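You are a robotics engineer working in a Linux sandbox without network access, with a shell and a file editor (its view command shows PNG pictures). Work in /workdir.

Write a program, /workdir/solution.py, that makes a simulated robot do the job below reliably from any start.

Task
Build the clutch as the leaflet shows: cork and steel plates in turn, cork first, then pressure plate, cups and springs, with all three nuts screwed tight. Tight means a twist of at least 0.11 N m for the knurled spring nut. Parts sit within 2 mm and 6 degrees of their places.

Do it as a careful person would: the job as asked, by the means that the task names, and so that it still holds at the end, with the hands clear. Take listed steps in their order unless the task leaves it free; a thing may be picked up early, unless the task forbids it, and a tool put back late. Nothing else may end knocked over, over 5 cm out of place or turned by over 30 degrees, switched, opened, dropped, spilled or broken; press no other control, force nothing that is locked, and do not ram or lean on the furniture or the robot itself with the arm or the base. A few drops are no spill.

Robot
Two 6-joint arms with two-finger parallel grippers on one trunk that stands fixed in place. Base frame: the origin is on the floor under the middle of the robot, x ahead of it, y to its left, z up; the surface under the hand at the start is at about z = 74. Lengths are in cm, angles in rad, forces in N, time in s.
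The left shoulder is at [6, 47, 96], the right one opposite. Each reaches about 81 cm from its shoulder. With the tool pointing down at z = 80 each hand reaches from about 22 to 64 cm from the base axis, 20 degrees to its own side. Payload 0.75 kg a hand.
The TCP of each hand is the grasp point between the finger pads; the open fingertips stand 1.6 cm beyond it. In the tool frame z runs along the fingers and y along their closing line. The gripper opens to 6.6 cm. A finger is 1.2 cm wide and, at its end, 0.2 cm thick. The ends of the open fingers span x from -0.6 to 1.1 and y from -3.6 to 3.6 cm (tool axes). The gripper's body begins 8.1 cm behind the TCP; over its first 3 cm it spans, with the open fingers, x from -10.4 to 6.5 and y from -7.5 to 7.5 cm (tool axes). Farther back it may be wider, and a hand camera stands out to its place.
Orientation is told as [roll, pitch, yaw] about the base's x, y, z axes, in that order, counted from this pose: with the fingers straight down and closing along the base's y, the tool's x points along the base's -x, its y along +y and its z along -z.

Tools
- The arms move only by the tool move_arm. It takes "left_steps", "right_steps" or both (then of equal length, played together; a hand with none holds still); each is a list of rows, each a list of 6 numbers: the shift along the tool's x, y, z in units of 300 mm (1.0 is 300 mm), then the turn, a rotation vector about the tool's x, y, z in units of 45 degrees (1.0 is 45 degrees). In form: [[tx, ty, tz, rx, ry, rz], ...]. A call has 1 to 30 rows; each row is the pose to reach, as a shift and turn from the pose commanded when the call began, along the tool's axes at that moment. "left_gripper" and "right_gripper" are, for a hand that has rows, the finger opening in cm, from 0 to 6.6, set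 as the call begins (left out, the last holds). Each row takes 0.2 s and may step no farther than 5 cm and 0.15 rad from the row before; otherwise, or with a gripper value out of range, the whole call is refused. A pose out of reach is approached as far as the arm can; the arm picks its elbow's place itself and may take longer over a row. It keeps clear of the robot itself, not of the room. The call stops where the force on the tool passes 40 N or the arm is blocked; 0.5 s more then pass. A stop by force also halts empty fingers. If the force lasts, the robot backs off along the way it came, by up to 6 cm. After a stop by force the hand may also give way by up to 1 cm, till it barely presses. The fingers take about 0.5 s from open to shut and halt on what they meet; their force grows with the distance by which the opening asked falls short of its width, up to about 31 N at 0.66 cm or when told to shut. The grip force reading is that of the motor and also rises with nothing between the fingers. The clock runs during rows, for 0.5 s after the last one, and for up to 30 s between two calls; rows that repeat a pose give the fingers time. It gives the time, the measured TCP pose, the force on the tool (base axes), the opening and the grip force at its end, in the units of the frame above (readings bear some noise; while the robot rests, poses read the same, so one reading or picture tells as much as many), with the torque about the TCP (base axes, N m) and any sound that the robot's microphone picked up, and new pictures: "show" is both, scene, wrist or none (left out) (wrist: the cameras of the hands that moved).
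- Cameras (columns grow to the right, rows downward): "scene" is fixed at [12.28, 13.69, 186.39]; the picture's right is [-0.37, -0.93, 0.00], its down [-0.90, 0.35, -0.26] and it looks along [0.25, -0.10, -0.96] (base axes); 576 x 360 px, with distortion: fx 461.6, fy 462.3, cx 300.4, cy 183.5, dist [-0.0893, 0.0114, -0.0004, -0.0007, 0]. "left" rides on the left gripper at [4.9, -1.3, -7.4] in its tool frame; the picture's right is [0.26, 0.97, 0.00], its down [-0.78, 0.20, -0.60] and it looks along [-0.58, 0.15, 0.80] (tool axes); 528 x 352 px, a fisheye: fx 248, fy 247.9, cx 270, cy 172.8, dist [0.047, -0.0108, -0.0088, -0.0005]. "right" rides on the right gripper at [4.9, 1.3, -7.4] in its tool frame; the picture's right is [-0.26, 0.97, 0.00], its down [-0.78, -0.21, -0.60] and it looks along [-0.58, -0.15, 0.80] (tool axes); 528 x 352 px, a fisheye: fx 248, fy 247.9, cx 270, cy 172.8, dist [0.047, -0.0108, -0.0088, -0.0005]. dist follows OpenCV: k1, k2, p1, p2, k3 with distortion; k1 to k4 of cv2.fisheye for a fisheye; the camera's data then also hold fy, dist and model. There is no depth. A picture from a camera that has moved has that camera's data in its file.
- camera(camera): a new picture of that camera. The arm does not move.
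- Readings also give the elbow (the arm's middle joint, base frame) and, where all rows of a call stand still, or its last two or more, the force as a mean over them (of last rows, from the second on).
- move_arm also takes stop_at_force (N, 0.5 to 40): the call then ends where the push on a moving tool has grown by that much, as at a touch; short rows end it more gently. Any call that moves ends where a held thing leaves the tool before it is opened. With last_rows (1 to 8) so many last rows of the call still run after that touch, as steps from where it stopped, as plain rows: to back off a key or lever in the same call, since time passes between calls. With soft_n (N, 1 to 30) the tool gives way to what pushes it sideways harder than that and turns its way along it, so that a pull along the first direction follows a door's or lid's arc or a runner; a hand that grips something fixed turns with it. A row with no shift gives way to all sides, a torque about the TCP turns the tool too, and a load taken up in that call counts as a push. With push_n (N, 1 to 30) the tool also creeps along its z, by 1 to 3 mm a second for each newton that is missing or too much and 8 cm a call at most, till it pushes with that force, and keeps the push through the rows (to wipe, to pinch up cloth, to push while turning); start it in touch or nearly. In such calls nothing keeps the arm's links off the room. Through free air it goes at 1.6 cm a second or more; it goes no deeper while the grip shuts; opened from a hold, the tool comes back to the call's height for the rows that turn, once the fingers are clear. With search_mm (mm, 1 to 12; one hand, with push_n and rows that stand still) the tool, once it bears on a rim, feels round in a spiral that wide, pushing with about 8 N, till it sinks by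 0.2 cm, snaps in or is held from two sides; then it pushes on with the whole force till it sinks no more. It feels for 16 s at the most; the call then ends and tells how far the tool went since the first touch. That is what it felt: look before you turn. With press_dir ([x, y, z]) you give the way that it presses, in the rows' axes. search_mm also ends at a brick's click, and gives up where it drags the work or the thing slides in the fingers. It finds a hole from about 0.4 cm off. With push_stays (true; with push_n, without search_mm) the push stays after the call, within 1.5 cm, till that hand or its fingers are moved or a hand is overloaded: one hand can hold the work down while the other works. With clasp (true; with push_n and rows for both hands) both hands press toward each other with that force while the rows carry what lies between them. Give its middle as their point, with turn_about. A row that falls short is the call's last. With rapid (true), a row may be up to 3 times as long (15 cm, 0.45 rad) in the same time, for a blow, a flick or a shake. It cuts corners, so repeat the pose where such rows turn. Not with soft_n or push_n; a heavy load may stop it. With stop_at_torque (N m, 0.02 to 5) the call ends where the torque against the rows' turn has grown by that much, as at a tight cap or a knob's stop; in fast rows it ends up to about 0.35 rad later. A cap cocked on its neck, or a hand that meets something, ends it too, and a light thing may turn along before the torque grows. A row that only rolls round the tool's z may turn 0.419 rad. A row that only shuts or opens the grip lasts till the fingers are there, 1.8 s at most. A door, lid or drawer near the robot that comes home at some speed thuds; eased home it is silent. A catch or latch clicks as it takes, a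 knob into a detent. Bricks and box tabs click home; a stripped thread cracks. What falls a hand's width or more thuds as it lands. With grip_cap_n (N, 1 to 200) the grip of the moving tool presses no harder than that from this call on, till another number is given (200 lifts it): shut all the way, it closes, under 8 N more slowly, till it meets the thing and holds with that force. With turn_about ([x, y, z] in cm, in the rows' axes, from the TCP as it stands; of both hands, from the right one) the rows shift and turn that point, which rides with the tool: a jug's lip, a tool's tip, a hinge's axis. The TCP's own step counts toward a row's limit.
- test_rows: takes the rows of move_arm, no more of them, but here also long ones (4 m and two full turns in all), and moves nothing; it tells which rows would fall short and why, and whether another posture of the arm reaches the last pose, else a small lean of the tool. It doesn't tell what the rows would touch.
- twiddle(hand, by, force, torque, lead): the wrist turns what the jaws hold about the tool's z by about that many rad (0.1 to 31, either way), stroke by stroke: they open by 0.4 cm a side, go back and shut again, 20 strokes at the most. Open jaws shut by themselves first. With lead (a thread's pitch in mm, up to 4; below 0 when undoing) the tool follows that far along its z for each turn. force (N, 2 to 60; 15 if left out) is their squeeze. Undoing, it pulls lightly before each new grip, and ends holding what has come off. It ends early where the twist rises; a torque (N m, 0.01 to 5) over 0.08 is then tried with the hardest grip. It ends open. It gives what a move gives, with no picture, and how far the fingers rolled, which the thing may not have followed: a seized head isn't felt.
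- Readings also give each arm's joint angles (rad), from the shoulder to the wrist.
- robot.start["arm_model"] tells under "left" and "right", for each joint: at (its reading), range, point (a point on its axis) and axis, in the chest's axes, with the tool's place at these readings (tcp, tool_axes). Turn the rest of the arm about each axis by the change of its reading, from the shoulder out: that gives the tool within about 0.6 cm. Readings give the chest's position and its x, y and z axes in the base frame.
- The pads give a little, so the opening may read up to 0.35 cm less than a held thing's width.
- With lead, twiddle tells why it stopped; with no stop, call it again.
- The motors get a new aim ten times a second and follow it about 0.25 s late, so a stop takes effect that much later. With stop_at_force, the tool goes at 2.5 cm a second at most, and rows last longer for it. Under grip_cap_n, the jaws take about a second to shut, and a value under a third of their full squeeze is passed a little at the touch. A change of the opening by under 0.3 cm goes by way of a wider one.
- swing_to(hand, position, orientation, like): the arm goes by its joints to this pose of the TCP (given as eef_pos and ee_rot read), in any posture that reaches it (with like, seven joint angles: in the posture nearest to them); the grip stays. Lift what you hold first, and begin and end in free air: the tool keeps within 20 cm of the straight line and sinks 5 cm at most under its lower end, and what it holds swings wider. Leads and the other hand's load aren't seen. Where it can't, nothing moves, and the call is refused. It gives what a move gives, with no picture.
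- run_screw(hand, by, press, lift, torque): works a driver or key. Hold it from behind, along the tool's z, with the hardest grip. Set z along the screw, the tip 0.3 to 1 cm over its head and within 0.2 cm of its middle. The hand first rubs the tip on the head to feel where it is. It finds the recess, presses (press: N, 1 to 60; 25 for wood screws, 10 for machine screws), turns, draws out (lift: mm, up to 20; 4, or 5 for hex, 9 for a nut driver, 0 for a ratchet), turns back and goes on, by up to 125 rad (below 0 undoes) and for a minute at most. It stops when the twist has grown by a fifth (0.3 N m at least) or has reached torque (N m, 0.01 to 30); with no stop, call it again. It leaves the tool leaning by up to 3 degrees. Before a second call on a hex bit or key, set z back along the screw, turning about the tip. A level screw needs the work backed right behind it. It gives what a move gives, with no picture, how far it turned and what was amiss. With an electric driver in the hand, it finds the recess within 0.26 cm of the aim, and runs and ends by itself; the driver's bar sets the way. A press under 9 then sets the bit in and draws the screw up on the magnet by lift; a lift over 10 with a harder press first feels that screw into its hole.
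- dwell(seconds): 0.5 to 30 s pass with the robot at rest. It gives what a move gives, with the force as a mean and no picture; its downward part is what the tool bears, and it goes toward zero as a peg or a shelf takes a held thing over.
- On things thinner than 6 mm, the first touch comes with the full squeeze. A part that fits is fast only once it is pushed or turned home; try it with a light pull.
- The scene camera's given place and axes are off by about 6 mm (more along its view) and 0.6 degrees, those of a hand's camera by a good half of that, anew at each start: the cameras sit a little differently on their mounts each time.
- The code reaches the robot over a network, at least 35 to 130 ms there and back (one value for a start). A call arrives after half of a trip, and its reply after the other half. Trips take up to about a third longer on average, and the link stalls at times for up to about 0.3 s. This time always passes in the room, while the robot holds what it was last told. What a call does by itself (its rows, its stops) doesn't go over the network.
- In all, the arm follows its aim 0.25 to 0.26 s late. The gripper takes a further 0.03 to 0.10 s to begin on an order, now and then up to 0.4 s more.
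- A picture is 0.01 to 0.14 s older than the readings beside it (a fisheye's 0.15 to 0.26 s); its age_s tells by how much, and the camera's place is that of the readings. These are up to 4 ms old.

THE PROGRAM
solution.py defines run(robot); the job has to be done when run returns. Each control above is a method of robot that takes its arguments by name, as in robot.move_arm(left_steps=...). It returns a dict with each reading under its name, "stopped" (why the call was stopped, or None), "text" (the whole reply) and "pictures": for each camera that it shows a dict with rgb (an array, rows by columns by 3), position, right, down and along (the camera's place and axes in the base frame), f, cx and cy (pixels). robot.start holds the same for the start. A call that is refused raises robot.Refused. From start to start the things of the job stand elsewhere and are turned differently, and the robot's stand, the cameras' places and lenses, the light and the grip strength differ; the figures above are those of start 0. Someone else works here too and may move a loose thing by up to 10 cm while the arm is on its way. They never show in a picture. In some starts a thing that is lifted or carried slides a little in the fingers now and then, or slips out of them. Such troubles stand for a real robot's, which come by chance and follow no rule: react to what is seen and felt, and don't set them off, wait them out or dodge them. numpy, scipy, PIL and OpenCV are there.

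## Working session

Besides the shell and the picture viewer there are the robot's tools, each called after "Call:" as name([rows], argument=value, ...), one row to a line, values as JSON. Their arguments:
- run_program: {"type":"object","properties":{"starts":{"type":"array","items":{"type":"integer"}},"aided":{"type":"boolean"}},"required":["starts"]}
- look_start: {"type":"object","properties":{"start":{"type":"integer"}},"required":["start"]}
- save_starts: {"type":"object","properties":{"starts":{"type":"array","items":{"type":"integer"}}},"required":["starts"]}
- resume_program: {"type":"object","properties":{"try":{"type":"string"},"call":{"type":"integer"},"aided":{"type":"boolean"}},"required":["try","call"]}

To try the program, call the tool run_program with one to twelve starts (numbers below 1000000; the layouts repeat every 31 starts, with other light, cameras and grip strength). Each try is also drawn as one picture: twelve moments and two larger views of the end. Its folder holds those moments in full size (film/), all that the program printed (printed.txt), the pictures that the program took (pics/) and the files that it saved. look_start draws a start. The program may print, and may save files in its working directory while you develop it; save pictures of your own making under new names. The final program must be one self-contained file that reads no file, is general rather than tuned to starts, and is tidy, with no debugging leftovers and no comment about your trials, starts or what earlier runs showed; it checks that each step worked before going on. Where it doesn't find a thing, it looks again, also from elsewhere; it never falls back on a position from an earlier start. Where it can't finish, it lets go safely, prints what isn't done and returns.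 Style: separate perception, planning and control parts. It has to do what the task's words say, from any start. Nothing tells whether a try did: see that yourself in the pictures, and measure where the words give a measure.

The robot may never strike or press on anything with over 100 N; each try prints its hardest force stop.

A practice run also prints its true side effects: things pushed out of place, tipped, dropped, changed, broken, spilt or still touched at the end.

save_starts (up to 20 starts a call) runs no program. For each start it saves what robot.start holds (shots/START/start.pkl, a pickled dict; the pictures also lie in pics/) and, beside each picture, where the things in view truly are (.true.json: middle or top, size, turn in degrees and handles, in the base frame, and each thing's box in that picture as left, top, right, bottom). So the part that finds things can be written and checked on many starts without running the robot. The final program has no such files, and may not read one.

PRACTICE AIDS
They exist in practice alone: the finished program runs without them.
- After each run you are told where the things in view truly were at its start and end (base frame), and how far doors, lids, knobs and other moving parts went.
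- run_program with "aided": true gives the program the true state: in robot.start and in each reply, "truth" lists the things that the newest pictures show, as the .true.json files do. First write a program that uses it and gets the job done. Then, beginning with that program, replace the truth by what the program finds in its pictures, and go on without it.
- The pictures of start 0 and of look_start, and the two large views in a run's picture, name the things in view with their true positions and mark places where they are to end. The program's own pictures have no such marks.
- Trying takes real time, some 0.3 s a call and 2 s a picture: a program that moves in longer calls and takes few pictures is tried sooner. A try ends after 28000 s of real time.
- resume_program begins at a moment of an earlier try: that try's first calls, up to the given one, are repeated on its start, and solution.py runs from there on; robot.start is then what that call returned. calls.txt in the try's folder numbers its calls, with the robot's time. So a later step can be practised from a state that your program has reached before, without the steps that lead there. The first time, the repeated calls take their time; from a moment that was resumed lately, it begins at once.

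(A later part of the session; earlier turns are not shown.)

```bash
cd /workdir && cat src/m_survey.py src/n_fit.py
```

```text
# --------------------------------------------------------------------------
# Control: looking the table over
# --------------------------------------------------------------------------

class Surveyor:
    """Finds the things on the table."""

    # Targets ahead of the table's middle and toward the hand's own side, distances, and turns of the wrist.
    TRAY_VIEWS = [(0, 29, 36, 0.0), (-12, 38, 30, -0.7), (0, 29, 28, -1.6), (0, 29, 28, 1.6)]
    TABLE_VIEWS = [(12, 42, 28, 0.7), (15, 22, 28, 0.0), (14, 4, 28, -0.5), (0, 10, 28, 0.0),
                   (-13, 2, 28, 0.5), (-15, 20, 28, 0.0)]
    EDGE_VIEWS = [(x, y, 22, spin) for x, spin in ((-17, 0.9), (17, -0.9)) for y in (42, 28, 14, 2)[::-x // 17]]

    def __init__(self, worker):
        self.worker, self.scene = worker, worker.scene

    def views(self, hand, views, offset=(0, 0)):
        """Looks at places on the table one after the other, and yields the shots."""
        side = SIDES[hand]
        for x, y, distance, spin in views:
            target = apply(self.scene.middle(), (x + offset[0], side * (y + offset[1]), 1))
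            if self.worker.look(target, distance, side * spin, hands=[hand]):
                yield self.worker.arm.shot()

    def find_tray(self, hand):
        if self.scene.spot_tray(self.worker.arms[hand].shot()):
            return
        for x, y in itertools.product((42, 52), (0, -14, 14)):
            if self.worker.look((x, 10 + 32 * SIDES[hand] + y, TABLE), 38, hands=[hand]):
                if self.scene.spot_tray(self.worker.arm.shot()):
                    return
        raise Setback("the %s tray was not found" % hand)

    def find_basket(self):
        for offset, hand in itertools.product(((0, 0), (-8, 0), (4, 8)), SIDES):
            for _ in self.views(hand, [(0, 0, 34, 0.0)], offset):
                if self.scene.spot_basket(self.worker.picture(), self.scene.middle()[:3, 3], 18):
                    self.scene.basket_home = self.scene.basket.pose[:3, 3]
                    return
        raise Setback("the basket was not found")

    def find_leaflet(self):
        for x, hand in itertools.product((-12, -18), SIDES):
            tool = self.scene.middle() @ pose(pointing(0, 15 * DEG), (x, 10 * SIDES[hand], 28))
            if np.isfinite(self.worker.space.strain(hand, tool)):
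                self.worker.use(hand)
                self.worker.go(tool, **SEE)
                if self.scene.spot_leaflet(self.worker.picture()):
                    return

    def survey(self):
        """Calibrates both arms while they look the table over, and gives their shots."""
        scene, shots = self.scene, []
        for hand in SIDES:
            self.find_tray(hand)
        scene.leaflet = Thing(Leaflet(), scene.middle() @ flat_pose(15, 0, 0))
        for hand in SIDES:
            for views in (self.TRAY_VIEWS, self.TABLE_VIEWS):
                for shot in self.views(hand, views):
                    scene.calibrate(shot)
                    shots.append(shot)
                if not scene.basket:
                    self.find_basket()
                    self.find_leaflet()
        scene.calibration.solve(3)
        return shots

    def take_stock(self):
        """Finds the furniture of the job, and as many of the parts as lie in plain view."""
        scene, shots = self.scene, self.survey()
        for shape, hand in ((PressurePlate(), "right"), (SteelPlate(), "right"), (CorkPlate(), "left")):
            own = [shot for shot in shots if shot.hand == hand][:len(self.TRAY_VIEWS)]
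            self.check(shape, scene.suspect_plates(own, shape, scene.trays[hand].pose[:3, 3], 14)[:5])
        shapes = [Cup(), Nut(), Spring()]
        for shape, suspects in zip(shapes, scene.suspect_sleeves(shots, shapes, scene.middle()[:3, 3], 54)):
            self.check(shape, suspects)

    def check(self, shape, suspects):
        """Takes a close look at places that seem to show a part, as long as one of its kind is missing."""
        scene, is_plate = self.scene, isinstance(shape, Plate)
        for score, place in suspects:
            if scene.missing(shape) <= 0 or not scene.is_new(shape, place):
                continue
            note('suspect', shape.name, '%.2f' % score, tell(place))
            if not (is_plate and score > 0.55):
                picture = self.worker.look(place[:3, 3], shape.close_look, slant=0 if is_plate else 0.45)
                place = scene.identify(picture, shape, place) if picture else None
            if place is not None and scene.is_new(shape, place):
                scene.parts.append(Thing(shape, place))

    def check_shots(self, shots, shape, centre, reach, most):
        """Follows up what some shots seem to show of a kind of part; tells whether one more was found."""
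        scene, before = self.scene, self.scene.missing(shape)
        if shots:
            self.check(shape, (scene.suspect_plates(shots, shape, centre, reach) if isinstance(shape, Plate)
                               else scene.suspect_sleeves(shots, [shape], centre, reach)[0])[:most])
        return scene.missing(shape) < before

    def follow_lead(self, lead):
        """Looks for a part round the place where it was last seen."""
        shots, centre = [], np.array([*lead.pose[:2, 3], TABLE + Tray.top])
        for spin, distance in ((0, 26), (1.4, 26), (-1.4, 32)):
            if self.worker.look(centre, distance, spin, 0.25):
                shots.append(self.worker.arm.shot())
                if self.check_shots(shots, lead.shape, centre, distance - 11, 1 + len(shots)):
                    return True
        return False

    def follow_leads(self):
        while self.scene.leads:
            self.follow_lead(self.scene.leads.pop())

    def search(self, shape):
        """Looks the whole table over for a kind of part, from new places each time."""
        for offset, views in (((0, 0), self.EDGE_VIEWS), ((2, -3), self.TRAY_VIEWS + self.TABLE_VIEWS),
                              ((-3, 5), self.EDGE_VIEWS + self.TRAY_VIEWS)):
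            for hand in SIDES:
                centre = apply(self.scene.middle(), (0, 24 * SIDES[hand], 0))
                if self.check_shots(list(self.views(hand, views, offset)), shape, centre, 32, 5):
                    return True
        return False


# --------------------------------------------------------------------------
# Control: putting a part into the basket
# --------------------------------------------------------------------------

class Fitter:
    """Brings the held part to its seat, by what the hand's camera sees of the part and the basket."""

    SPIRAL = np.r_[0, np.linspace(0.2, 0.55, 20), 0.4, 0.3, 0.15, 0, 0]
    OVER_STUDS, OVER_WALL = Basket.stud_top + 0.7, Basket.wall_top + 0.55

    def __init__(self, worker):
        self.worker, self.scene, self.planner = worker, worker.scene, worker.planner

    def over_seat(self, place, bottom):
        """The tool's pose with the held part's underside at this height over its place in the basket."""
        load = self.worker.load
        return self.scene.basket.pose @ raised(place, bottom - place[2, 3] - load.shape.bottom) @ inverse(load.held)

    def check_aim(self, settled):
        load = self.worker.load
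        seen = self.scene.refit_basket(self.worker.check_load(), [load.part], settled)
        note('  in basket', tell(inverse(self.scene.basket.pose) @ load.part.pose))
        return seen

    def line_up(self, place, bottom, settled):
        """Takes the held part to a height, and centres it there."""
        arm, load = self.worker.arm, self.worker.load
        arm.edge(self.over_seat(place, bottom), load.foot(), rest=1, show="wrist")
        if not self.check_aim(settled) and not settled:
            self.scene.basket_lost = True
            raise Setback("the basket is not where it was")
        arm.settle(self.over_seat(place, bottom), load.foot(), 0.1, 3)
        note('lined', arm.miss(self.over_seat(place, bottom), load.foot()))

    def bring(self, seat):
        """Brings the held part to just over the studs, and gives the pose in which it is to go down."""
        worker = self.worker
        place = self.planner.in_basket(worker.arm.hand, worker.load.true_hold(), seat)[1]
        if place is None:
            raise Setback("the %s does not fit in as it is held" % seat.shape.name)
        self.planner.attempt = self.over_seat(place, 12.0)
        worker.go(self.over_seat(place, 12.0), **SEE)
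        self.check_aim(False)
        worker.arm.glide(self.over_seat(place, 10.2), 1.0)
        self.line_up(place, self.OVER_STUDS, False)
        return place

    def back_off(self, place, above):
        """Lifts a held part that did not go in, and aims it anew."""
        self.worker.arm.glide(self.over_seat(place, above + 1.0), 0.7, **SEE)
        self.worker.check_load(firm=False)
        self.line_up(place, above, above < self.OVER_STUDS)

    def feel_in(self, tool):
        """Presses the held part lightly on what it has met, and moves it in a spiral about its place."""
        arm, foot = self.worker.arm, self.worker.load.foot()
        arm.stir(tool, foot, np.full_like(self.SPIRAL, -arm.miss(tool, foot)[2] - 0.6), self.SPIRAL)
        note('felt in', arm.miss(tool, foot))

    def work_down(self, place, above, bottom):
        """Lowers the held part past an edge, on which it may catch."""
        arm, load = self.worker.arm, self.worker.load
        for count in range(4):
            if count:
                self.back_off(place, above)
            tool = self.over_seat(place, bottom)
            if not arm.descend(tool, load.foot()):
                self.feel_in(tool)
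                if not arm.descend(tool, load.foot()):
                    continue
            note('lowered', arm.miss(tool, load.foot()))
            return
        raise Setback("the %s does not go down" % load.shape.name)

    def insert(self, seat):
        worker, shape = self.worker, seat.shape
        place = self.bring(seat)
        if isinstance(shape, Sleeve):
            self.work_down(place, self.OVER_STUDS, self.OVER_WALL + 0.1)
        self.line_up(place, self.OVER_WALL, True)
        bottom = place[2, 3] + shape.bottom + self.planner.release_height(seat._replace(pose=place), worker.load.held)
        self.work_down(place, self.OVER_WALL, bottom)
        if isinstance(shape, SteelPlate):
            self.hook(self.over_seat(place, bottom))
        worker.let_go()
        worker.rise()

    def hook(self, tool):
        """Dips the far side of a held steel plate and draws it against the hub, which frees the teeth on the near side."""
        arm, load = self.worker.arm, self.worker.load
        pinch = apply(tool, load.hold.pinch)
        outward = unit((pinch - apply(tool, load.foot())) * (1, 1, 0))
        dip = turn(4 * DEG * np.cross(outward, UP))
        tool = pose(dip, pinch - dip @ pinch) @ tool
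        arm.glide(shifted(tool, -0.1 * outward), 1.0)
        arm.edge(shifted(tool, 0.3 * outward), load.hold.pinch, rest=1)
        note('hooked', arm.miss(tool, load.hold.pinch), outward)

    def hang_of(self, seat, picture):
        """How far the highest side of a part stands over its seat, and the part's pose; None if it is not seen."""
        scene = self.scene
        scene.refit_basket(picture, [Thing(seat.shape, scene.basket.pose @ seat.pose)])
        fit = scene.seat_fit(picture, seat)
        hang = fit.pose[2, 3] - seat.pose[2, 3] + 0.75 * seat.shape.size * np.sin(lean_of(fit.pose))
        note('LAID', seat.shape.name, 'hang %.2f' % hang, tell(fit.pose), 'want', tell(seat.pose), '%.2f %d' % (fit.support, fit.count), true_near(seat.shape, scene.basket.pose @ fit.pose), true_near(Basket, scene.basket.pose))
        return (hang, fit.pose) if merit(fit) > seat.shape.seated_merit else (None, None)

    def ease_in(self, seat, place, depth):
        """Sets the shut fingers on the highest side of a part that hangs, and stirs it while they sink to a depth."""
        worker, frame = self.worker, self.scene.basket.pose
        bearing = np.arctan2(-place[1, 2], -place[0, 2])
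        point = place[:3, 3] + seat.shape.touch_radius * (heading(bearing) + np.tan(lean_of(place)) * UP)
        point[2] += 0 if isinstance(seat.shape, Plate) else seat.shape.top
        hand, tool = self.planner.touch(point)
        worker.use(hand)
        worker.go(raised(tool, Planner.HOVER), gap=0, **SEE)
        self.scene.refit_basket(worker.picture(), [Thing(seat.shape, frame @ place)])
        arm, tool = worker.arm, self.scene.basket.pose @ inverse(frame) @ tool
        arm.glide(raised(tool, 1.6), 1.0)
        arm.descend(raised(tool, 0.4), TIP)
        arm.stir(tool, TIP, np.linspace(0.3, -depth, 50), np.full(50, 0.45))
        note('eased', arm.miss(tool, TIP))
        worker.rise()

    def check_seat(self, seat):
        """Makes sure that a part which was let go sits in its seat, and helps it in if it hangs."""
        worker, frame = self.worker, self.scene.basket.pose
        picture, depth = worker.picture(), 0.45
        for spin in (0, 1.3, -1.3) * 2:
            hang, place = self.hang_of(seat, picture) if picture else (None, None)
            if hang is not None and hang < seat.shape.most_hang:
                return
            picture = worker.look(apply(frame, seat.pose[:3, 3]), seat.shape.close_look, spin, 0.35)
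            hang, place = self.hang_of(seat, picture) if picture else (None, None)
            if hang is not None and hang < seat.shape.most_hang:
                return
            if hang is not None:
                self.ease_in(seat, place, depth)
                depth = min(depth + 0.15, 0.8)
            picture = worker.picture() if hang is not None else None
        raise Impasse("the %s does not sit in its place" % seat.shape.name)
```

```bash
cd /workdir && cat src/o_nut.py src/p_job.py
```

```text
# --------------------------------------------------------------------------
# Control: screwing a nut on
# --------------------------------------------------------------------------

class NutRunner:
    """Starts a nut on its stud, runs it down by long rolls of the wrist and pulls it tight."""

    OPEN, LIFT = 2.6, 1.3
    TIGHT, PULL, AFTER_PULL = 0.112, 0.9, 0.4
    FREE_TURNS, TIGHT_TURNS, MOST_TURNS = 5.9, 6.5, 10

    def __init__(self, fitter):
        self.fitter, self.worker, self.scene, self.planner = fitter, fitter.worker, fitter.scene, fitter.planner

    def catch(self, place):
        """Stirs the held nut onto its stud and turns it; the thread has caught if the nut cannot be lifted then."""
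        arm, foot = self.worker.arm, self.worker.load.foot()
        tool = self.fitter.over_seat(place, Basket.stud_top - 0.3)
        arm.descend(tool, foot)
        note('nut down', arm.miss(tool, foot))
        self.fitter.feel_in(tool)
        arm.swivel(Planner.FIRST_TURN, foot, 0.5)
        arm.heed_block()
        tool = arm.tool()
        note('nut turned', arm.miss(self.fitter.over_seat(place, Basket.stud_top), foot), arm.torque)
        arm.glide(raised(tool, self.LIFT), 0.4, rest=1)
        note('nut lifted', arm.miss(tool, foot))
        if arm.miss(tool, foot)[2] > 0.5 * self.LIFT:
            return False
        arm.heed_block()
        arm.glide(tool)
        return True

    def start(self, seat):
        """Gets the held nut onto the thread of its stud."""
        fitter, worker = self.fitter, self.worker
        place = fitter.bring(seat)
        for count in range(5):
            if count:
                fitter.back_off(place, fitter.OVER_STUDS)
            if self.catch(place):
                worker.let_go()
                return worker.rise(3.0)
        raise Setback("the nut's thread did not catch")

    def take_hold(self, seat, sweep, angle):
        """Shuts the fingers on the nut, with the wrist rolled by an angle from the middle of its stroke."""
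        worker, arm = self.worker, self.worker.arm

        def goal():
            return rolled(self.planner.nut_grip(arm.hand, seat, sweep), NUT_PINCH, angle)

        if np.linalg.norm(arm.miss(goal(), NUT_PINCH)[:3]) > 1.2:
            worker.go(raised(goal(), 3.0), gap=self.OPEN, **SEE)
        else:
            arm.grip(self.OPEN)
            arm.roll(arm.joints_for(goal())[5] - arm.joints[5], NUT_PINCH, show="wrist")
        note('  back', arm.miss(goal(), NUT_PINCH), true_near(Nut, self.scene.basket.pose @ seat.pose), true_near(Basket, self.scene.basket.pose))
        if not self.scene.refit_basket(worker.picture()) and arm.miss(goal(), NUT_PINCH)[2] < -1.2:
            self.scene.basket_lost = True
            raise Setback("the basket is not where it was")
        tool = goal()
        if arm.miss(tool, NUT_PINCH)[2] < -2:
            arm.glide(raised(tool, 1.8), 1.0)
            arm.settle(tool, NUT_PINCH, 0.15, 2)
        elif arm.tool()[:3, 2] @ tool[:3, 2] < np.cos(2.5 * DEG):
            arm.glide(tool, 1.0)
        for _ in range(2):
            if abs(arm.miss(tool, NUT_PINCH)[2]) > 0.25:
                arm.edge(tool, NUT_PINCH, 0.5)
        arm.settle(tool, NUT_PINCH, 0.12, 2)
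        arm.grip(0)
        note('  hold', arm.miss(tool, NUT_PINCH), 'gap', arm.gap, 'lean %.0f' % (180 - lean_of(tool) / DEG))
        if not 1.1 < arm.gap < 1.95:
            raise Setback("the fingers missed the nut on its stud")

    def spin(self, seat, most):
        """One long stroke of the wrist alone; gives its angle."""
        arm = self.worker.arm
        half = min(self.planner.nut_stroke(arm.hand, seat), most / 2)
        self.take_hold(seat, 0.0, -half)
        before = arm.joints[5]
        with suppress(Slip):
            arm.roll(2 * half, NUT_PINCH)
        note('spin %.2f of %.2f' % (arm.joints[5] - before, 2 * half), arm.reply['stopped'], arm.torque, arm.gap)
        return arm.joints[5] - before

    def pull(self, seat):
        """One short stroke truly about the stud, on till the pads slip; tells whether the twist was enough."""
        arm = self.worker.arm
        self.take_hold(seat, -(self.PULL + self.AFTER_PULL) / 2, 0.0)
        before = yaw_of(arm.tool() @ pose(DOWNWARD))
        tight = False
        with suppress(Slip):
            arm.swivel(self.PULL, NUT_PINCH, stop_at_torque=self.TIGHT)
            tight = bool(arm.reply["stopped"]) or arm.torque[2] > self.TIGHT
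            note('pull %.2f' % wrap(before - yaw_of(arm.tool() @ pose(DOWNWARD))), bool(arm.reply['stopped']), arm.torque, arm.gap)
            arm.swivel(self.AFTER_PULL, NUT_PINCH)
            tight = tight or arm.torque[2] > self.TIGHT
            note('after', arm.torque, arm.gap)
        return tight

    def tighten(self, seat, progress):
        """Turns a started nut till it was felt to be tight three times; `progress` counts the turns by stud."""
        worker, stud, tight = self.worker, seat.stud, 0
        worker.use(self.planner.nut_hand(seat))
        try:
            while progress[stud] < self.FREE_TURNS - 0.1:
                progress[stud] += self.spin(seat, 2 * np.pi * (self.FREE_TURNS - progress[stud])) / (2 * np.pi)
                note('turns %.2f' % progress[stud])
            while progress[stud] < (self.TIGHT_TURNS if tight >= 3 else self.MOST_TURNS):
                tight = tight + 1 if self.pull(seat) else max(tight - 0.5, 0)
                progress[stud] += (self.PULL + self.AFTER_PULL) / (2 * np.pi)
                note('turns %.2f' % progress[stud], tight)
        finally:
            worker.arm.grip(self.OPEN)
            worker.rise()
        note('NUT DONE', true_near(Nut, self.scene.basket.pose @ seat.pose), true_near(Basket, self.scene.basket.pose))
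        if tight < 3:
            raise Impasse("a nut was not felt to be tight")


# --------------------------------------------------------------------------
# The job
# --------------------------------------------------------------------------

class Job:
    """Fills the seats of the basket one after the other, trying again after a setback."""

    MOST_TRIES, MOST_MOVES = 7, 6

    def __init__(self, robot):
        self.worker = Worker(robot)
        self.scene, self.planner = self.worker.scene, self.worker.planner
        self.surveyor, self.fitter = Surveyor(self.worker), Fitter(self.worker)
        self.runner = NutRunner(self.fitter)
        self.open_seats = seats(Basket())
        self.turns, self.loose_nuts, self.shifted = [0.0] * 3, 0, []

    def persist(self, step, *arguments):
        """Does a step; after a setback the hand is cleared and what has moved is found again."""
        reason = None
        for _ in range(self.MOST_TRIES):
            try:
                if reason:
                    self.recover()
                return step(*arguments)
            except Setback as setback:
                note('SETBACK', setback)
                print("Setback:", setback)
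                reason = str(setback)
        raise Impasse(reason)

    def recover(self):
        self.planner.shun_attempt()
        self.worker.withdraw()
        if self.scene.basket_lost:
            self.surveyor.find_basket()
        self.surveyor.follow_leads()

    def clear_away(self, plate):
        """Moves a plate off what it covers."""
        move, place = self.planner.aside(plate), plate.pose
        note('ASIDE', plate.shape.name, '%.2f' % move.cost, move.hand)
        if move.hand is None:
            raise Impasse("there is no room for the %s" % plate.shape.name)
        self.worker.pick(plate, move)
        self.shifted.append(plate)
        if self.scene.missing(SteelPlate) > 0:
            self.scene.leads.append(Thing(SteelPlate(), place))
        self.worker.put_down(move.place)
        self.surveyor.follow_leads()

    def make_room(self, part):
        """Shifts the basket where it keeps the hands from a part."""
        shift = self.planner.making_room(part)
        note('MAKE ROOM', shift)
        if shift is None:
            raise Impasse("the %s cannot be taken from where it lies" % part.shape.name)
        self.worker.drag_basket(shift)

    def free_parts(self, shape):
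        """Parts of a kind that can be taken; if there are none, one is uncovered or searched for."""
        scene = self.scene
        for _ in range(4):
            known = of_kind(scene.parts, shape)
            free = [part for part in known if not scene.lying_on(part)]
            if free:
                return free
            lids = scene.lying_on(known[0]) if known else [
                lid for lid in of_kind(scene.parts, PressurePlate)
                if isinstance(shape, SteelPlate) and lid not in self.shifted]
            if lids:
                self.clear_away(lids[0])
            elif not self.surveyor.search(shape):
                break
        raise Impasse("no %s was found" % shape.name)

    def fetch(self, seat):
        """Gets a part into a hand that can bring it to the seat, setting it down on the way if need be."""
        for _ in range(self.MOST_MOVES):
            plans = [(self.planner.to_seat(part, seat), part) for part in self.free_parts(seat.shape)]
            plan, part = min(plans, key=lambda option: option[0].cost)
            note('MOVE', part.shape.name, '%.2f' % plan.cost, plan.move.hand, plan.move.hold and round(plan.move.hold.lean / DEG), plan.last, tell(part.pose))
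            if plan.move.hand is None:
                self.make_room(part)
                continue
            self.worker.pick(part, plan.move)
            if plan.last:
                return
            self.worker.put_down(plan.move.place)
        raise Setback("the %s did not get to its seat" % seat.shape.name)

    def mount(self, seat):
        self.fetch(seat)
        if isinstance(seat.shape, Nut):
            self.runner.start(seat)
        else:
            self.fitter.insert(seat)

    def fill(self, seat):
        self.persist(self.mount, seat)
        if not isinstance(seat.shape, Nut):
            self.persist(self.fitter.check_seat, seat)
        self.scene.basket.shape.mounted.append(Thing(seat.shape, seat.pose))
        self.open_seats.pop(0)
        if isinstance(seat.shape, Nut):
            try:
                self.persist(self.runner.tighten, seat, self.turns)
            except Impasse as impasse:
                note('IMPASSE', impasse)
                print("Setback:", impasse)
                self.loose_nuts += 1

    def build(self):
        self.persist(self.surveyor.take_stock)
        while self.open_seats:
            self.fill(self.open_seats[0])

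    def finish(self):
        """Leaves both hands empty and clear, and tells what is not done."""
        worker = self.worker
        for _ in range(3):
            try:
                if worker.load:
                    worker.withdraw()
                for hand in sorted(SIDES, key=lambda hand: hand != worker.arm.hand):
                    worker.park(hand)
                break
            except (Setback, Impasse) as trouble:
                print("Setback:", trouble)
        if self.open_seats:
            print("Not put in:", ", ".join(seat.shape.name for seat in self.open_seats))
        if self.loose_nuts:
            print("Not felt to be tight: %d of the nuts" % self.loose_nuts)
        if not self.open_seats and not self.loose_nuts:
            print("The clutch is built, and all three nuts are tight.")


def run(robot):
    job = Job(robot)
    try:
        job.build()
    except Impasse as impasse:
        print("Cannot go on:", impasse)
    job.finish()
```

```bash
cd /workdir && cat src/h_space.py src/i_plan.py
```

```text
# --------------------------------------------------------------------------
# Planning: where a hand can be, and how it gets there
# --------------------------------------------------------------------------

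def lattice(low, high, spacing):
    """Points on the faces of a box."""
    axes = [np.linspace(a, b, 2 + int((b - a) / spacing)) for a, b in zip(low, high)]
    points = np.array(list(itertools.product(*axes)))
    return points[box_distance(points, low, high) > -1e-6]


HAND_BODY = np.concatenate([
    lattice((-2.9, -7.5, -11), (2.9, 7.5, -8), 3), lattice((-2.9, -3.4, -7.5), (2.9, 3.4, -5.2), 3),
    lattice((3.8, -2.9, -9), (6.6, 2.9, -6.2), 2.5),
    lattice((-10.5, -2.3, -15), (-5.5, 2.3, -10), 3), lattice((-3.5, -3.5, -23), (3.5, 3.5, -12), 5)])


def finger_points(gap):
    """Points on both fingers, in the tool's frame."""
    shape, points = Fingertips(gap), []
    for side, rise in itertools.product((-1, 1), (0, 0.3, 0.7, 1.1, 1.5, 2, 2.6, 3.3, 4, 5, 6.5)):
        corners = shape.corners(side, rise)
        points += list(np.linspace(corners[::2], corners[1::2], 5))
    return np.concatenate(points)


def pointing(yaw, lean=0.0, toward=0.0):
    """A tool's rotation: its camera looks along yaw, and its fingers lean off the vertical toward a heading."""
    return rot_z(toward) @ rot_y(-lean) @ rot_z(yaw - toward) @ DOWNWARD


class Space:
    """Knows which poses the arms reach and how far these keep from the things on the table."""

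    LOW = np.array([-2.0, -1.2, 0.3, -1.9, 0.17, -2.8])
    HIGH = np.array([2.0, 1.39, 2.75, 1.9, 2.12, 2.8])

    def __init__(self, scene):
        self.scene, self.calibration = scene, scene.calibration

    def bearing(self, hand, point):
        offset = point - self.calibration.linkage[hand].shoulder
        return np.arctan2(offset[1], offset[0])

    def strain(self, hand, tool):
        """How awkward a pose is for an arm; infinite where it is out of reach."""
        joints = self.calibration.joints(hand, tool)
        room = np.minimum(joints - self.LOW, self.HIGH - joints)
        if room.min() < 0:
            return np.inf
        return np.sum(np.maximum(0.3 - room, 0)) + 0.08 * joints[3] ** 2 + 0.03 * joints[5] ** 2

    def gaps(self, points, ignore=(), enough=3.0):
        """The distance from each point to the table and the things on it, as far as it matters."""
        gaps = np.minimum(points[:, 2] - TABLE, enough)
        for thing in self.scene.things():
            if thing not in ignore:
                near = np.linalg.norm(points - thing.pose[:3, 3], axis=1) < thing.shape.size + enough
                if near.any():
                    gaps[near] = np.minimum(gaps[near], thing.shape.distance(apply(inverse(thing.pose), points[near])))
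        return gaps

    def clearance(self, points, ignore=()):
        return self.gaps(points, ignore).min()

    def view(self, hand, target, distance, spin=0.0, slant=0.0):
        """The cost and the pose of a free hand that sees a target, at about this turn of the wrist and slant."""
        bearing, points = self.bearing(hand, target), np.r_[HAND_BODY, finger_points(6.6)]
        eye, sight = self.calibration.lens(hand)[:3, 3], unit(np.array([-0.33, 0.09 * SIDES[hand], 1.0]))
        options = []
        for lean, twist, back in itertools.product(np.arange(-14, 56, 7) * DEG, np.arange(-4, 5) * 0.65, (0, 4, 8)):
            rotation = pointing(bearing + spin + twist, lean, bearing)
            tool = pose(rotation, target - rotation @ (eye + (distance + back) * sight))
            amiss = abs(np.arccos(-(rotation @ sight)[2]) - slant) + 0.3 * min(abs(twist), 1) + 0.05 * back
            options.append((self.strain(hand, tool) + amiss, tool))
        best = (np.inf, None)
        for cost, tool in sorted(options, key=first):
            if cost < best[0] and self.clearance(apply(tool, points)) > 2:
                line_of_sight = target + np.arange(3, 11)[:, None] * unit(apply(tool, eye) - target)
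                best = min(best, (cost + 0.4 * max(1.5 - self.clearance(line_of_sight), 0), tool), key=first)
        return best

    def route(self, hand, start, goal, points):
        """Joint readings that lead from one posture to another, high enough for points that ride with the tool."""
        ends = [self.calibration.tool(hand, joints) for joints in (start, goal)]
        needed = min([2.0] + [self.clearance(apply(tool, points)) - 0.3 for tool in ends])
        best = (-np.inf, None)
        for level in (0, 84, 88, 92, 97, 103):
            corners = [self.calibration.joints(hand, raised(tool, level - tool[2, 3]), 0.35)
                       for tool in ends if level > tool[2, 3]]
            corners = [np.clip(joints, self.LOW, self.HIGH) for joints in corners] + [goal]
            least = min(self.clearance(apply(self.calibration.tool(hand, joints), points))
                        for a, b in zip([start] + corners, corners)
                        for joints in np.linspace(a, b, 3 + int(np.abs(b - a) @ [20, 20, 12, 8, 8, 4])))
            if least >= needed:
                return corners
            best = max(best, (least, corners), key=first)
        return best[1]


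# --------------------------------------------------------------------------
# Planning: which hand takes a part, how, and where to
# --------------------------------------------------------------------------

Hold = namedtuple("Hold", "tool pinch width lean")
Seat = namedtuple("Seat", "shape pose stud")
Move = namedtuple("Move", "cost hand hold grasp place")
Plan = namedtuple("Plan", "cost move last")
NO_MOVE = Move(np.inf, None, None, None, None)
ROOM = 0.7
TIP = np.array([0.3, 0, Fingertips.end])
NUT_PINCH = np.array([0.24, 0, Fingertips.end - 0.45])


def hold_at(point, yaw, lean, depth, width, across=0.3):
    """A hold with a point of the part between the pads, so deep in from the fingertips."""
    rotation, pinch = pointing(yaw, lean, yaw), np.array([across, 0, Fingertips.end - depth])
    return Hold(pose(rotation, point - rotation @ pinch), pinch, width, lean)


def holds(shape):
    """The ways to hold a part, apart from those that its symmetry adds."""
    if isinstance(shape, PressurePlate):
        return [hold_at(0.95 * UP, yaw, lean, 0.45, 2 * shape.knob)
                for yaw in np.arange(0, 120, 15) * DEG for lean in np.array([0, 15, 30, 42]) * DEG]
    if isinstance(shape, Plate):
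        angle, outer = (0, shape.tab_end) if isinstance(shape, CorkPlate) else (np.pi / 6, shape.outer)
        point = (outer + shape.inner) / 2 * heading(angle) - shape.thick / 2 * UP
        return [hold_at(point, angle + side * np.pi / 2, lean, shape.thick / 2 + 0.2, outer - shape.inner)
                for side in (-1, 1) for lean in np.array([0, 8, 15, 22, 30, -15]) * DEG]
    return [hold_at((shape.top - shape.grip) * UP, 0, lean, 0.3 + 0.1 * (lean == 0), 2 * shape.rim,
                    0.24 if isinstance(shape, Nut) and not lean else 0.3)
            for lean in np.unique(np.outer((-1, 1), (0, 12, 22, 30, 36, 42, 48, 54, 62, 75, 90))) * DEG]


def end_holds(shape):
    """The ways to hold a small part by its ends."""
    hold = hold_at(np.zeros(3), 0, 0.0, 0.2, shape.length)
    return [hold._replace(tool=pose(rot_z(spin * DEG) @ rot_x(side * np.pi / 2)) @ hold.tool)
            for side in (-1, 1) for spin in (0, 4, 8, 12)]


def turns(shape):
    """The turns that leave a part as it is."""
    count = shape.symmetry or 24
    spins = [pose(rot_z(2 * np.pi * k / count)) for k in range(count)]
    flipped = [pose(rot_x(np.pi)) @ spin for spin in spins]
    return spins + flipped if shape.reversible else spins


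def seats(basket):
    """Where the parts belong in the basket's frame, in the order of the leaflet."""
    places, level = [], basket.floor
    for shape in [CorkPlate(), SteelPlate()] * 3 + [CorkPlate(), PressurePlate()]:
        level += shape.thick
        yaw = {CorkPlate: 0, SteelPlate: np.pi / 6, PressurePlate: basket.first_stud}[type(shape)]
        places.append(Seat(shape, flat_pose(0, 0, level, yaw), None))
    cup_bottom = level + Cup.flange - Cup.length
    for shape, bottom in ((Cup(), cup_bottom), (Spring(), cup_bottom + Cup.floor), (Nut(), basket.stud_top)):
        places += [Seat(shape, flat_pose(*stud, bottom - shape.bottom), k) for k, stud in enumerate(basket.studs())]
    return places


def crowding(gaps, wanted):
    """The cost of fingers that come nearer to things than wanted."""
    if gaps.min() < -0.35:
        return np.inf
    return 3 * max(wanted - gaps.min(), 0) + 6 * max(-gaps.min(), 0) + np.maximum(wanted - gaps, 0).sum() / 10


class Planner:
    """Chooses hands, holds and resting places."""

    HOVER, REGRASP, MOST_DRAG = 4.5, 2.0, 4.2
    NUT_HEIGHT, MOST_SKEW, FIRST_TURN = 8.8, 17 * DEG, 0.8

    def __init__(self, scene, space):
        self.scene, self.space = scene, space
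        self.attempt, self.shunned = None, []

    def shun_attempt(self):
        """Makes the tool pose of the last attempt dear, so that the next is made in another way."""
        self.shunned += [] if self.attempt is None else [self.attempt]
        self.attempt = None

    def reach_cost(self, hand, tool):
        if tool[2, 2] > -0.45:
            return np.inf
        failures = sum(apart(tool, other) < 1.5 and np.trace(tool[:3, :3].T @ other[:3, :3]) > 2.75
                       for other in self.shunned)
        return failures + max(self.space.strain(hand, tool), self.space.strain(hand, raised(tool, self.HOVER)))

    def cheapest(self, hand, tools, room_cost):
        """The best of some tool poses: first by reach, then by the room for the hand."""
        best = (np.inf, None)
        for cost, k in sorted((self.reach_cost(hand, tool), k) for k, tool in enumerate(tools)):
            if cost >= best[0]:
                break
            best = min(best, (cost + room_cost(tools[k]), k), key=first)
        return best

    def on_table(self, hand, hold, part, place):
        """The cost of holding a part at a place on the table, and the part's best turn there."""
        fingers, give = finger_points(hold.width + ROOM), 0.2 * isinstance(part.shape, Plate)

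        def room_cost(tool):
            if self.space.clearance(apply(tool, HAND_BODY), [part]) < 0.7:
                return np.inf
            return crowding(self.space.gaps(apply(raised(tool, give), fingers), [part], 1.0), 0.4) + 8 * tool[2, 1] ** 2

        places = [place @ turn for turn in turns(part.shape)]
        cost, k = self.cheapest(hand, [turned @ hold.tool for turned in places], room_cost)
        return cost, None if k is None else places[k]

    def release_height(self, seat, held):
        """How far over its seat a part has to be let go, for the fingertips to stay clear."""
        basket, tips = self.scene.basket.shape, Fingertips(1.0).corners(1, 0)
        lowest = apply(seat.pose @ inverse(held), tips)[:, 2].min()
        return max(max(basket.hub_top, basket.level) + 0.15 - lowest, seat.shape.drop)

    def in_basket(self, hand, hold, seat):
        """The cost of bringing a part to its seat, and the part's best turn there."""
        basket, fingers = self.scene.basket, finger_points(hold.width + 0.5)

        def room_cost(tool):
            if self.space.clearance(apply(tool, HAND_BODY)) < 0.7:
                return np.inf
            cost = crowding(basket.shape.close_distance(apply(inverse(basket.pose) @ tool, fingers), seat.stud), 0.25)
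            if isinstance(seat.shape, Nut):
                cost += self.space.strain(hand, raised(swivelled(tool, hold.pinch, self.FIRST_TURN), 1))
            return cost

        height = self.release_height(seat, inverse(hold.tool))
        places = [seat.pose @ turn for turn in turns(seat.shape) if turn[2, 2] > 0]
        cost, k = self.cheapest(hand, [raised(basket.pose @ place, height) @ hold.tool for place in places], room_cost)
        return cost + abs(hold.lean) * (3 if isinstance(seat.shape, Plate) else 1), None if k is None else places[k]

    def hold_cost(self, hand, hold):
        """Rings are best seen on the side away from the camera; a level hand is the most exact."""
        return 0.3 * (inverse(hold.tool)[1, 3] * SIDES[hand] < -1) + 0.3 * abs(hold.lean)

    def grasps(self, part, place, ways=holds):
        """For each hand and hold, the cheapest way to hold a part that lies at a place."""
        options = {}
        for hand, (k, hold) in itertools.product(SIDES, enumerate(ways(part.shape))):
            cost, turned = self.on_table(hand, hold, part, place)
            if np.isfinite(cost):
                options[hand, k] = Move(cost + self.hold_cost(hand, hold), hand, hold, turned, None)
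        return options

    def direct(self, grasps, seat_costs):
        return min((move._replace(cost=move.cost + seat_costs[key][0], place=seat_costs[key][1])
                    for key, move in grasps.items()), key=first, default=NO_MOVE)

    def seat_costs(self, seat):
        return {(hand, k): self.in_basket(hand, hold, seat)
                for hand in SIDES for k, hold in enumerate(holds(seat.shape))}

    def carry(self, grasps, part, place):
        """The cheapest way to set a part down at a place."""
        best = NO_MOVE
        for move in sorted(grasps.values(), key=first):
            if move.cost < best.cost:
                cost, turned = self.on_table(move.hand, move.hold, part, place)
                best = min(best, move._replace(cost=move.cost + cost, place=turned), key=first)
        return best

    def is_free(self, part, place, footprint):
        return self.space.clearance(apply(place, footprint), [part]) > 0.25

    def level_feet(self, spacing, footing, overhang=0):
        """Points on the table and the trays round which a circle lies level, but for some twelfths of it in a row."""
        spots = itertools.product(np.arange(Scene.WORKPLACE[0][0] + 4.5, 13, spacing), np.arange(-42, 43, spacing), [0])
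        points = apply(self.scene.middle(), list(spots))
        levels = self.scene.support(points[:, None] + arc(footing, 0, 12)[0])
        points[:, 2] = levels.max(axis=1)
        low = levels < points[:, 2:]
        return points[~np.all([np.roll(low, k, axis=1) for k in range(overhang + 1)], axis=0).any(axis=1)]

    def stations(self, part):
        """Free places at which a part can rest upright, each with a cost; a plate is best raised off its ground."""
        shape = part.shape
        if isinstance(shape, Sleeve):
            places = [(0, flat_pose(*foot - shape.bottom * UP)) for foot in self.level_feet(3, 1.5)]
            radii = (0.1, 0.8, 1.6, 2.4)
        else:
            places = [(0, tray.pose @ flat_pose(*spot, Tray.rail_top + shape.thick))
                      for tray in self.scene.trays.values() for spot in tray.shape.rests()]
            places += [(1, flat_pose(*foot + shape.thick * UP)) for foot in self.level_feet(1.5, 4.3, 4)]
            radii = np.arange(shape.size, shape.inner - 1, -0.5)
        footprint = np.concatenate([arc(radius, shape.bottom + 0.3, 6 + int(14 * radius))[0] for radius in radii])
        others = [other for other in self.scene.parts if other is not part and isinstance(other.shape, Plate)]
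        return [(cost, place) for cost, place in places if self.is_free(part, place, footprint)
                and all(apart(place, other.pose) > other.shape.size + shape.size for other in others)]

    def spread(self, stations, rank, count):
        """The best ranked stations that lie some way from each other."""
        chosen = []
        for cost, place in sorted(stations, key=lambda station: station[0] + rank(station[1][:3, 3])):
            if len(chosen) < count and all(apart(place, other) > 4 or cost != extra for extra, other in chosen):
                chosen.append((cost, place))
        return chosen

    def handy(self, stations, hands, count):
        """The stations that lie best for all of some hands."""
        shoulders = [self.space.calibration.linkage[hand].shoulder for hand in hands]
        return self.spread(stations, lambda point: 0.15 * max(
            abs(np.hypot(*(point - shoulder)[:2]) - 45) for shoulder in shoulders), count)

    def by_station(self, part, grasps, seat_costs, stations, best):
        """The best plan that sets a part down at one of some stations, if it betters the best so far."""
        yaws = np.arange(0, 1, 0.25) * 2 * np.pi / part.shape.symmetry if part.shape.symmetry else [0]
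        for (extra, station), yaw in itertools.product(stations, yaws):
            place = station @ pose(rot_z(yaw))
            move = self.carry(grasps, part, place)
            if move.cost + extra + self.REGRASP < best.cost:
                cost = move.cost + extra + self.REGRASP + self.direct(self.grasps(part, place), seat_costs).cost
                best = min(best, Plan(cost, move, False), key=first)
        return best

    def to_seat(self, part, seat):
        """The best plan for bringing a part to its seat: its cost, its first move, and whether that is the last."""
        grasps, seat_costs = self.grasps(part, part.pose), self.seat_costs(seat)
        move = self.direct(grasps, seat_costs)
        best = Plan(move.cost, move, True)
        if best.cost < min(cost for cost, _ in seat_costs.values()) + self.REGRASP + 0.5:
            return best
        fitting = {hand for (hand, _), (cost, _) in seat_costs.items() if np.isfinite(cost)}
        stations = self.stations(part)
        for hands in {frozenset([hand, other]) for hand in fitting for other, _ in grasps}:
            best = self.by_station(part, grasps, seat_costs, self.handy(stations, hands, 5), best)
        if best.cost > 9 and isinstance(part.shape, Sleeve):
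            best = min(best, self.lay_down(part, grasps), key=first)
        if best.cost > 12 and is_lying(part.pose):
            best = min(best, self.lay_down(part, self.grasps(part, part.pose, end_holds)), key=first)
        return best

    def lay_down(self, part, grasps):
        """A plan that first lays a small part where it is easy to stand up: with its top toward the shoulder."""
        best = NO_MOVE
        for hand in {hand for hand, _ in grasps}:
            for _, place in self.handy(self.stations(part), [hand], 4):
                foot = place[:3, 3] + part.shape.bottom * UP
                lying = flat_pose(*foot, self.space.bearing(hand, foot) + np.pi) @ part.shape.rests()[2]
                if apart(lying, part.pose) > 2 or lying[:3, 2] @ part.pose[:3, 2] < 0.8:
                    best = min(best, self.carry(grasps, part, lying), key=first)
        return Plan(best.cost + 3 * self.REGRASP, best, False)

    def aside(self, part):
        """The cheapest move of a plate to a free place."""
        grasps = self.grasps(part, part.pose)
        stations = [station for station in self.stations(part) if apart(station[1], part.pose) > 10.5]
        return min((self.carry(grasps, part, place) for hand in {hand for hand, _ in grasps}
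                    for _, place in self.handy(stations, [hand], 5)), key=first, default=NO_MOVE)

    def making_room(self, part):
        """The small shift of the basket after which a part is easiest to take, or None if none helps."""
        basket, home = self.scene.basket, self.scene.basket_home
        place, best = basket.pose, (np.inf, None)
        rim = rectangle((-Basket.base_x, -Basket.base_y), (Basket.base_x, Basket.base_y), 1.0, 20)[0]
        needed = min(0.6, self.space.clearance(apply(place, rim), [basket]) - 0.1)
        for distance, k in itertools.product((0.6 * self.MOST_DRAG, self.MOST_DRAG), range(16)):
            shift = (home + distance * heading(k * np.pi / 8) - place[:3, 3]) * (1, 1, 0)
            if all(self.space.clearance(apply(shifted(place, share * shift), rim), [basket]) > needed for share in (0.5, 1)):
                basket.pose = shifted(place, 0.9 * shift)
                away = min(apart(basket.pose, pose(None, arm.shoulder)) for arm in self.space.calibration.linkage.values())
                costs = [move.cost for move in self.grasps(part, part.pose).values()]
                best = min(best, (min(costs, default=np.inf) - 0.05 * len(costs) + 0.1 * max(away, 57), shift), key=first)
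        basket.pose = place
        return best[1]

    def stud_grip(self, shift):
        """The hand and the pose with which to drag the basket by the stud that lies best in line with a shift."""
        basket, fingers, options = self.scene.basket, finger_points(1.6), []
        for hand, (stud, centre) in itertools.product(SIDES, enumerate(basket.shape.studs())):
            tops = [part.pose[2, 3] + part.shape.top for part in basket.shape.mounted
                    if np.hypot(*(part.pose[:2, 3] - centre)) < 1]
            point = apply(basket.pose, (*centre, max([6.4] + tops) + 0.3))

            def room_cost(tool):
                gaps = basket.shape.close_distance(apply(inverse(basket.pose) @ tool, fingers), stud)
                return crowding(gaps, 0.3) + 2 * (1 + tool[2, 2]) + self.reach_cost(hand, shifted(tool, shift))

            turned = [pointing(yaw, lean, yaw) for yaw in np.arange(0, 360, 15) * DEG
                      for lean in np.array([0, 12, 24, 36, -12, -24, -36]) * DEG]
            tools = [pose(rotation, point - rotation @ TIP) for rotation in turned]
            cost, k = self.cheapest(hand, tools, room_cost)
            if k is not None and max(tops, default=0) < Basket.stud_top:
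                offside = abs(np.cross(point - basket.pose[:3, 3], unit(shift))[2])
                options.append((cost + offside + point[2], hand, tools[k]))
        if not options:
            raise Impasse("the basket cannot be moved")
        return min(options, key=first)[1:]

    def resting_place(self, hand, hold, part):
        """The pose in which to set down a part that a hand holds."""
        best = (np.inf, None)
        for extra, place in self.handy(self.stations(part), [hand], 8):
            cost, turned = self.on_table(hand, hold, part, place)
            best = min(best, (cost + extra, turned), key=first)
        if best[1] is None:
            raise Impasse("there is no place to set the %s down" % part.shape.name)
        return best[1]

    def touch(self, point):
        """The hand and the pose with which to set shut fingertips on a point in the basket's frame."""
        basket, fingers, options = self.scene.basket, finger_points(0), []

        def room_cost(tool):
            return (crowding(basket.shape.close_distance(apply(inverse(basket.pose) @ tool, fingers)), 0.2)
                    + 2 * (1 + tool[2, 2]))

        for hand in SIDES:
            tip = apply(basket.pose, point)
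            turned = [pointing(yaw, lean, self.space.bearing(hand, tip))
                      for yaw in np.arange(0, 360, 15) * DEG for lean in np.array([0, 12, 24, 36]) * DEG]
            tools = [pose(rotation, tip - rotation @ TIP) for rotation in turned]
            cost, k = self.cheapest(hand, tools, room_cost)
            options += [] if k is None else [(cost, hand, tools[k])]
        if not options:
            raise Impasse("a part that hangs in the basket is out of reach")
        return min(options, key=first)[1:]

    def nut_grip(self, hand, seat, sweep=0.0):
        """The most upright pose round a nut on its stud that can swivel by `sweep` either way; it is so swivelled."""
        point = apply(self.scene.basket.pose, (*seat.pose[:2, 3], self.NUT_HEIGHT))
        bearing = self.space.bearing(hand, point)
        for lean in np.arange(0, 46, 1.5) * DEG:
            rotation = pointing(bearing, lean, bearing)
            tool = pose(rotation, point - rotation @ NUT_PINCH)
            if all(self.space.calibration.joints(hand, raised(swivelled(tool, NUT_PINCH, angle), rise))[2] > 0.36
                   for angle in (-sweep, sweep) for rise in (0, 1)):
                break
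        return swivelled(tool, NUT_PINCH, sweep)

    def nut_hand(self, seat):
        return min(SIDES, key=lambda hand: self.nut_grip(hand, seat)[2, 2]
                   + 1e-4 * np.linalg.norm(self.scene.basket.pose[:3, 3] - self.space.calibration.linkage[hand].shoulder))

    def nut_stroke(self, hand, seat):
        """How far the wrist can roll either way with a nut: the pads must stay about upright, and the hand clear."""
        middle = self.nut_grip(hand, seat)
        for angle in np.arange(0.5, 2.61, 0.1):
            tools = [rolled(middle, NUT_PINCH, side * (angle + 0.1)) for side in (-1, 1)]
            if any(abs(tool[2, 1]) > np.sin(self.MOST_SKEW) or self.space.clearance(apply(tool, HAND_BODY)) < 0.7
                   for tool in tools):
                break
        return angle
```

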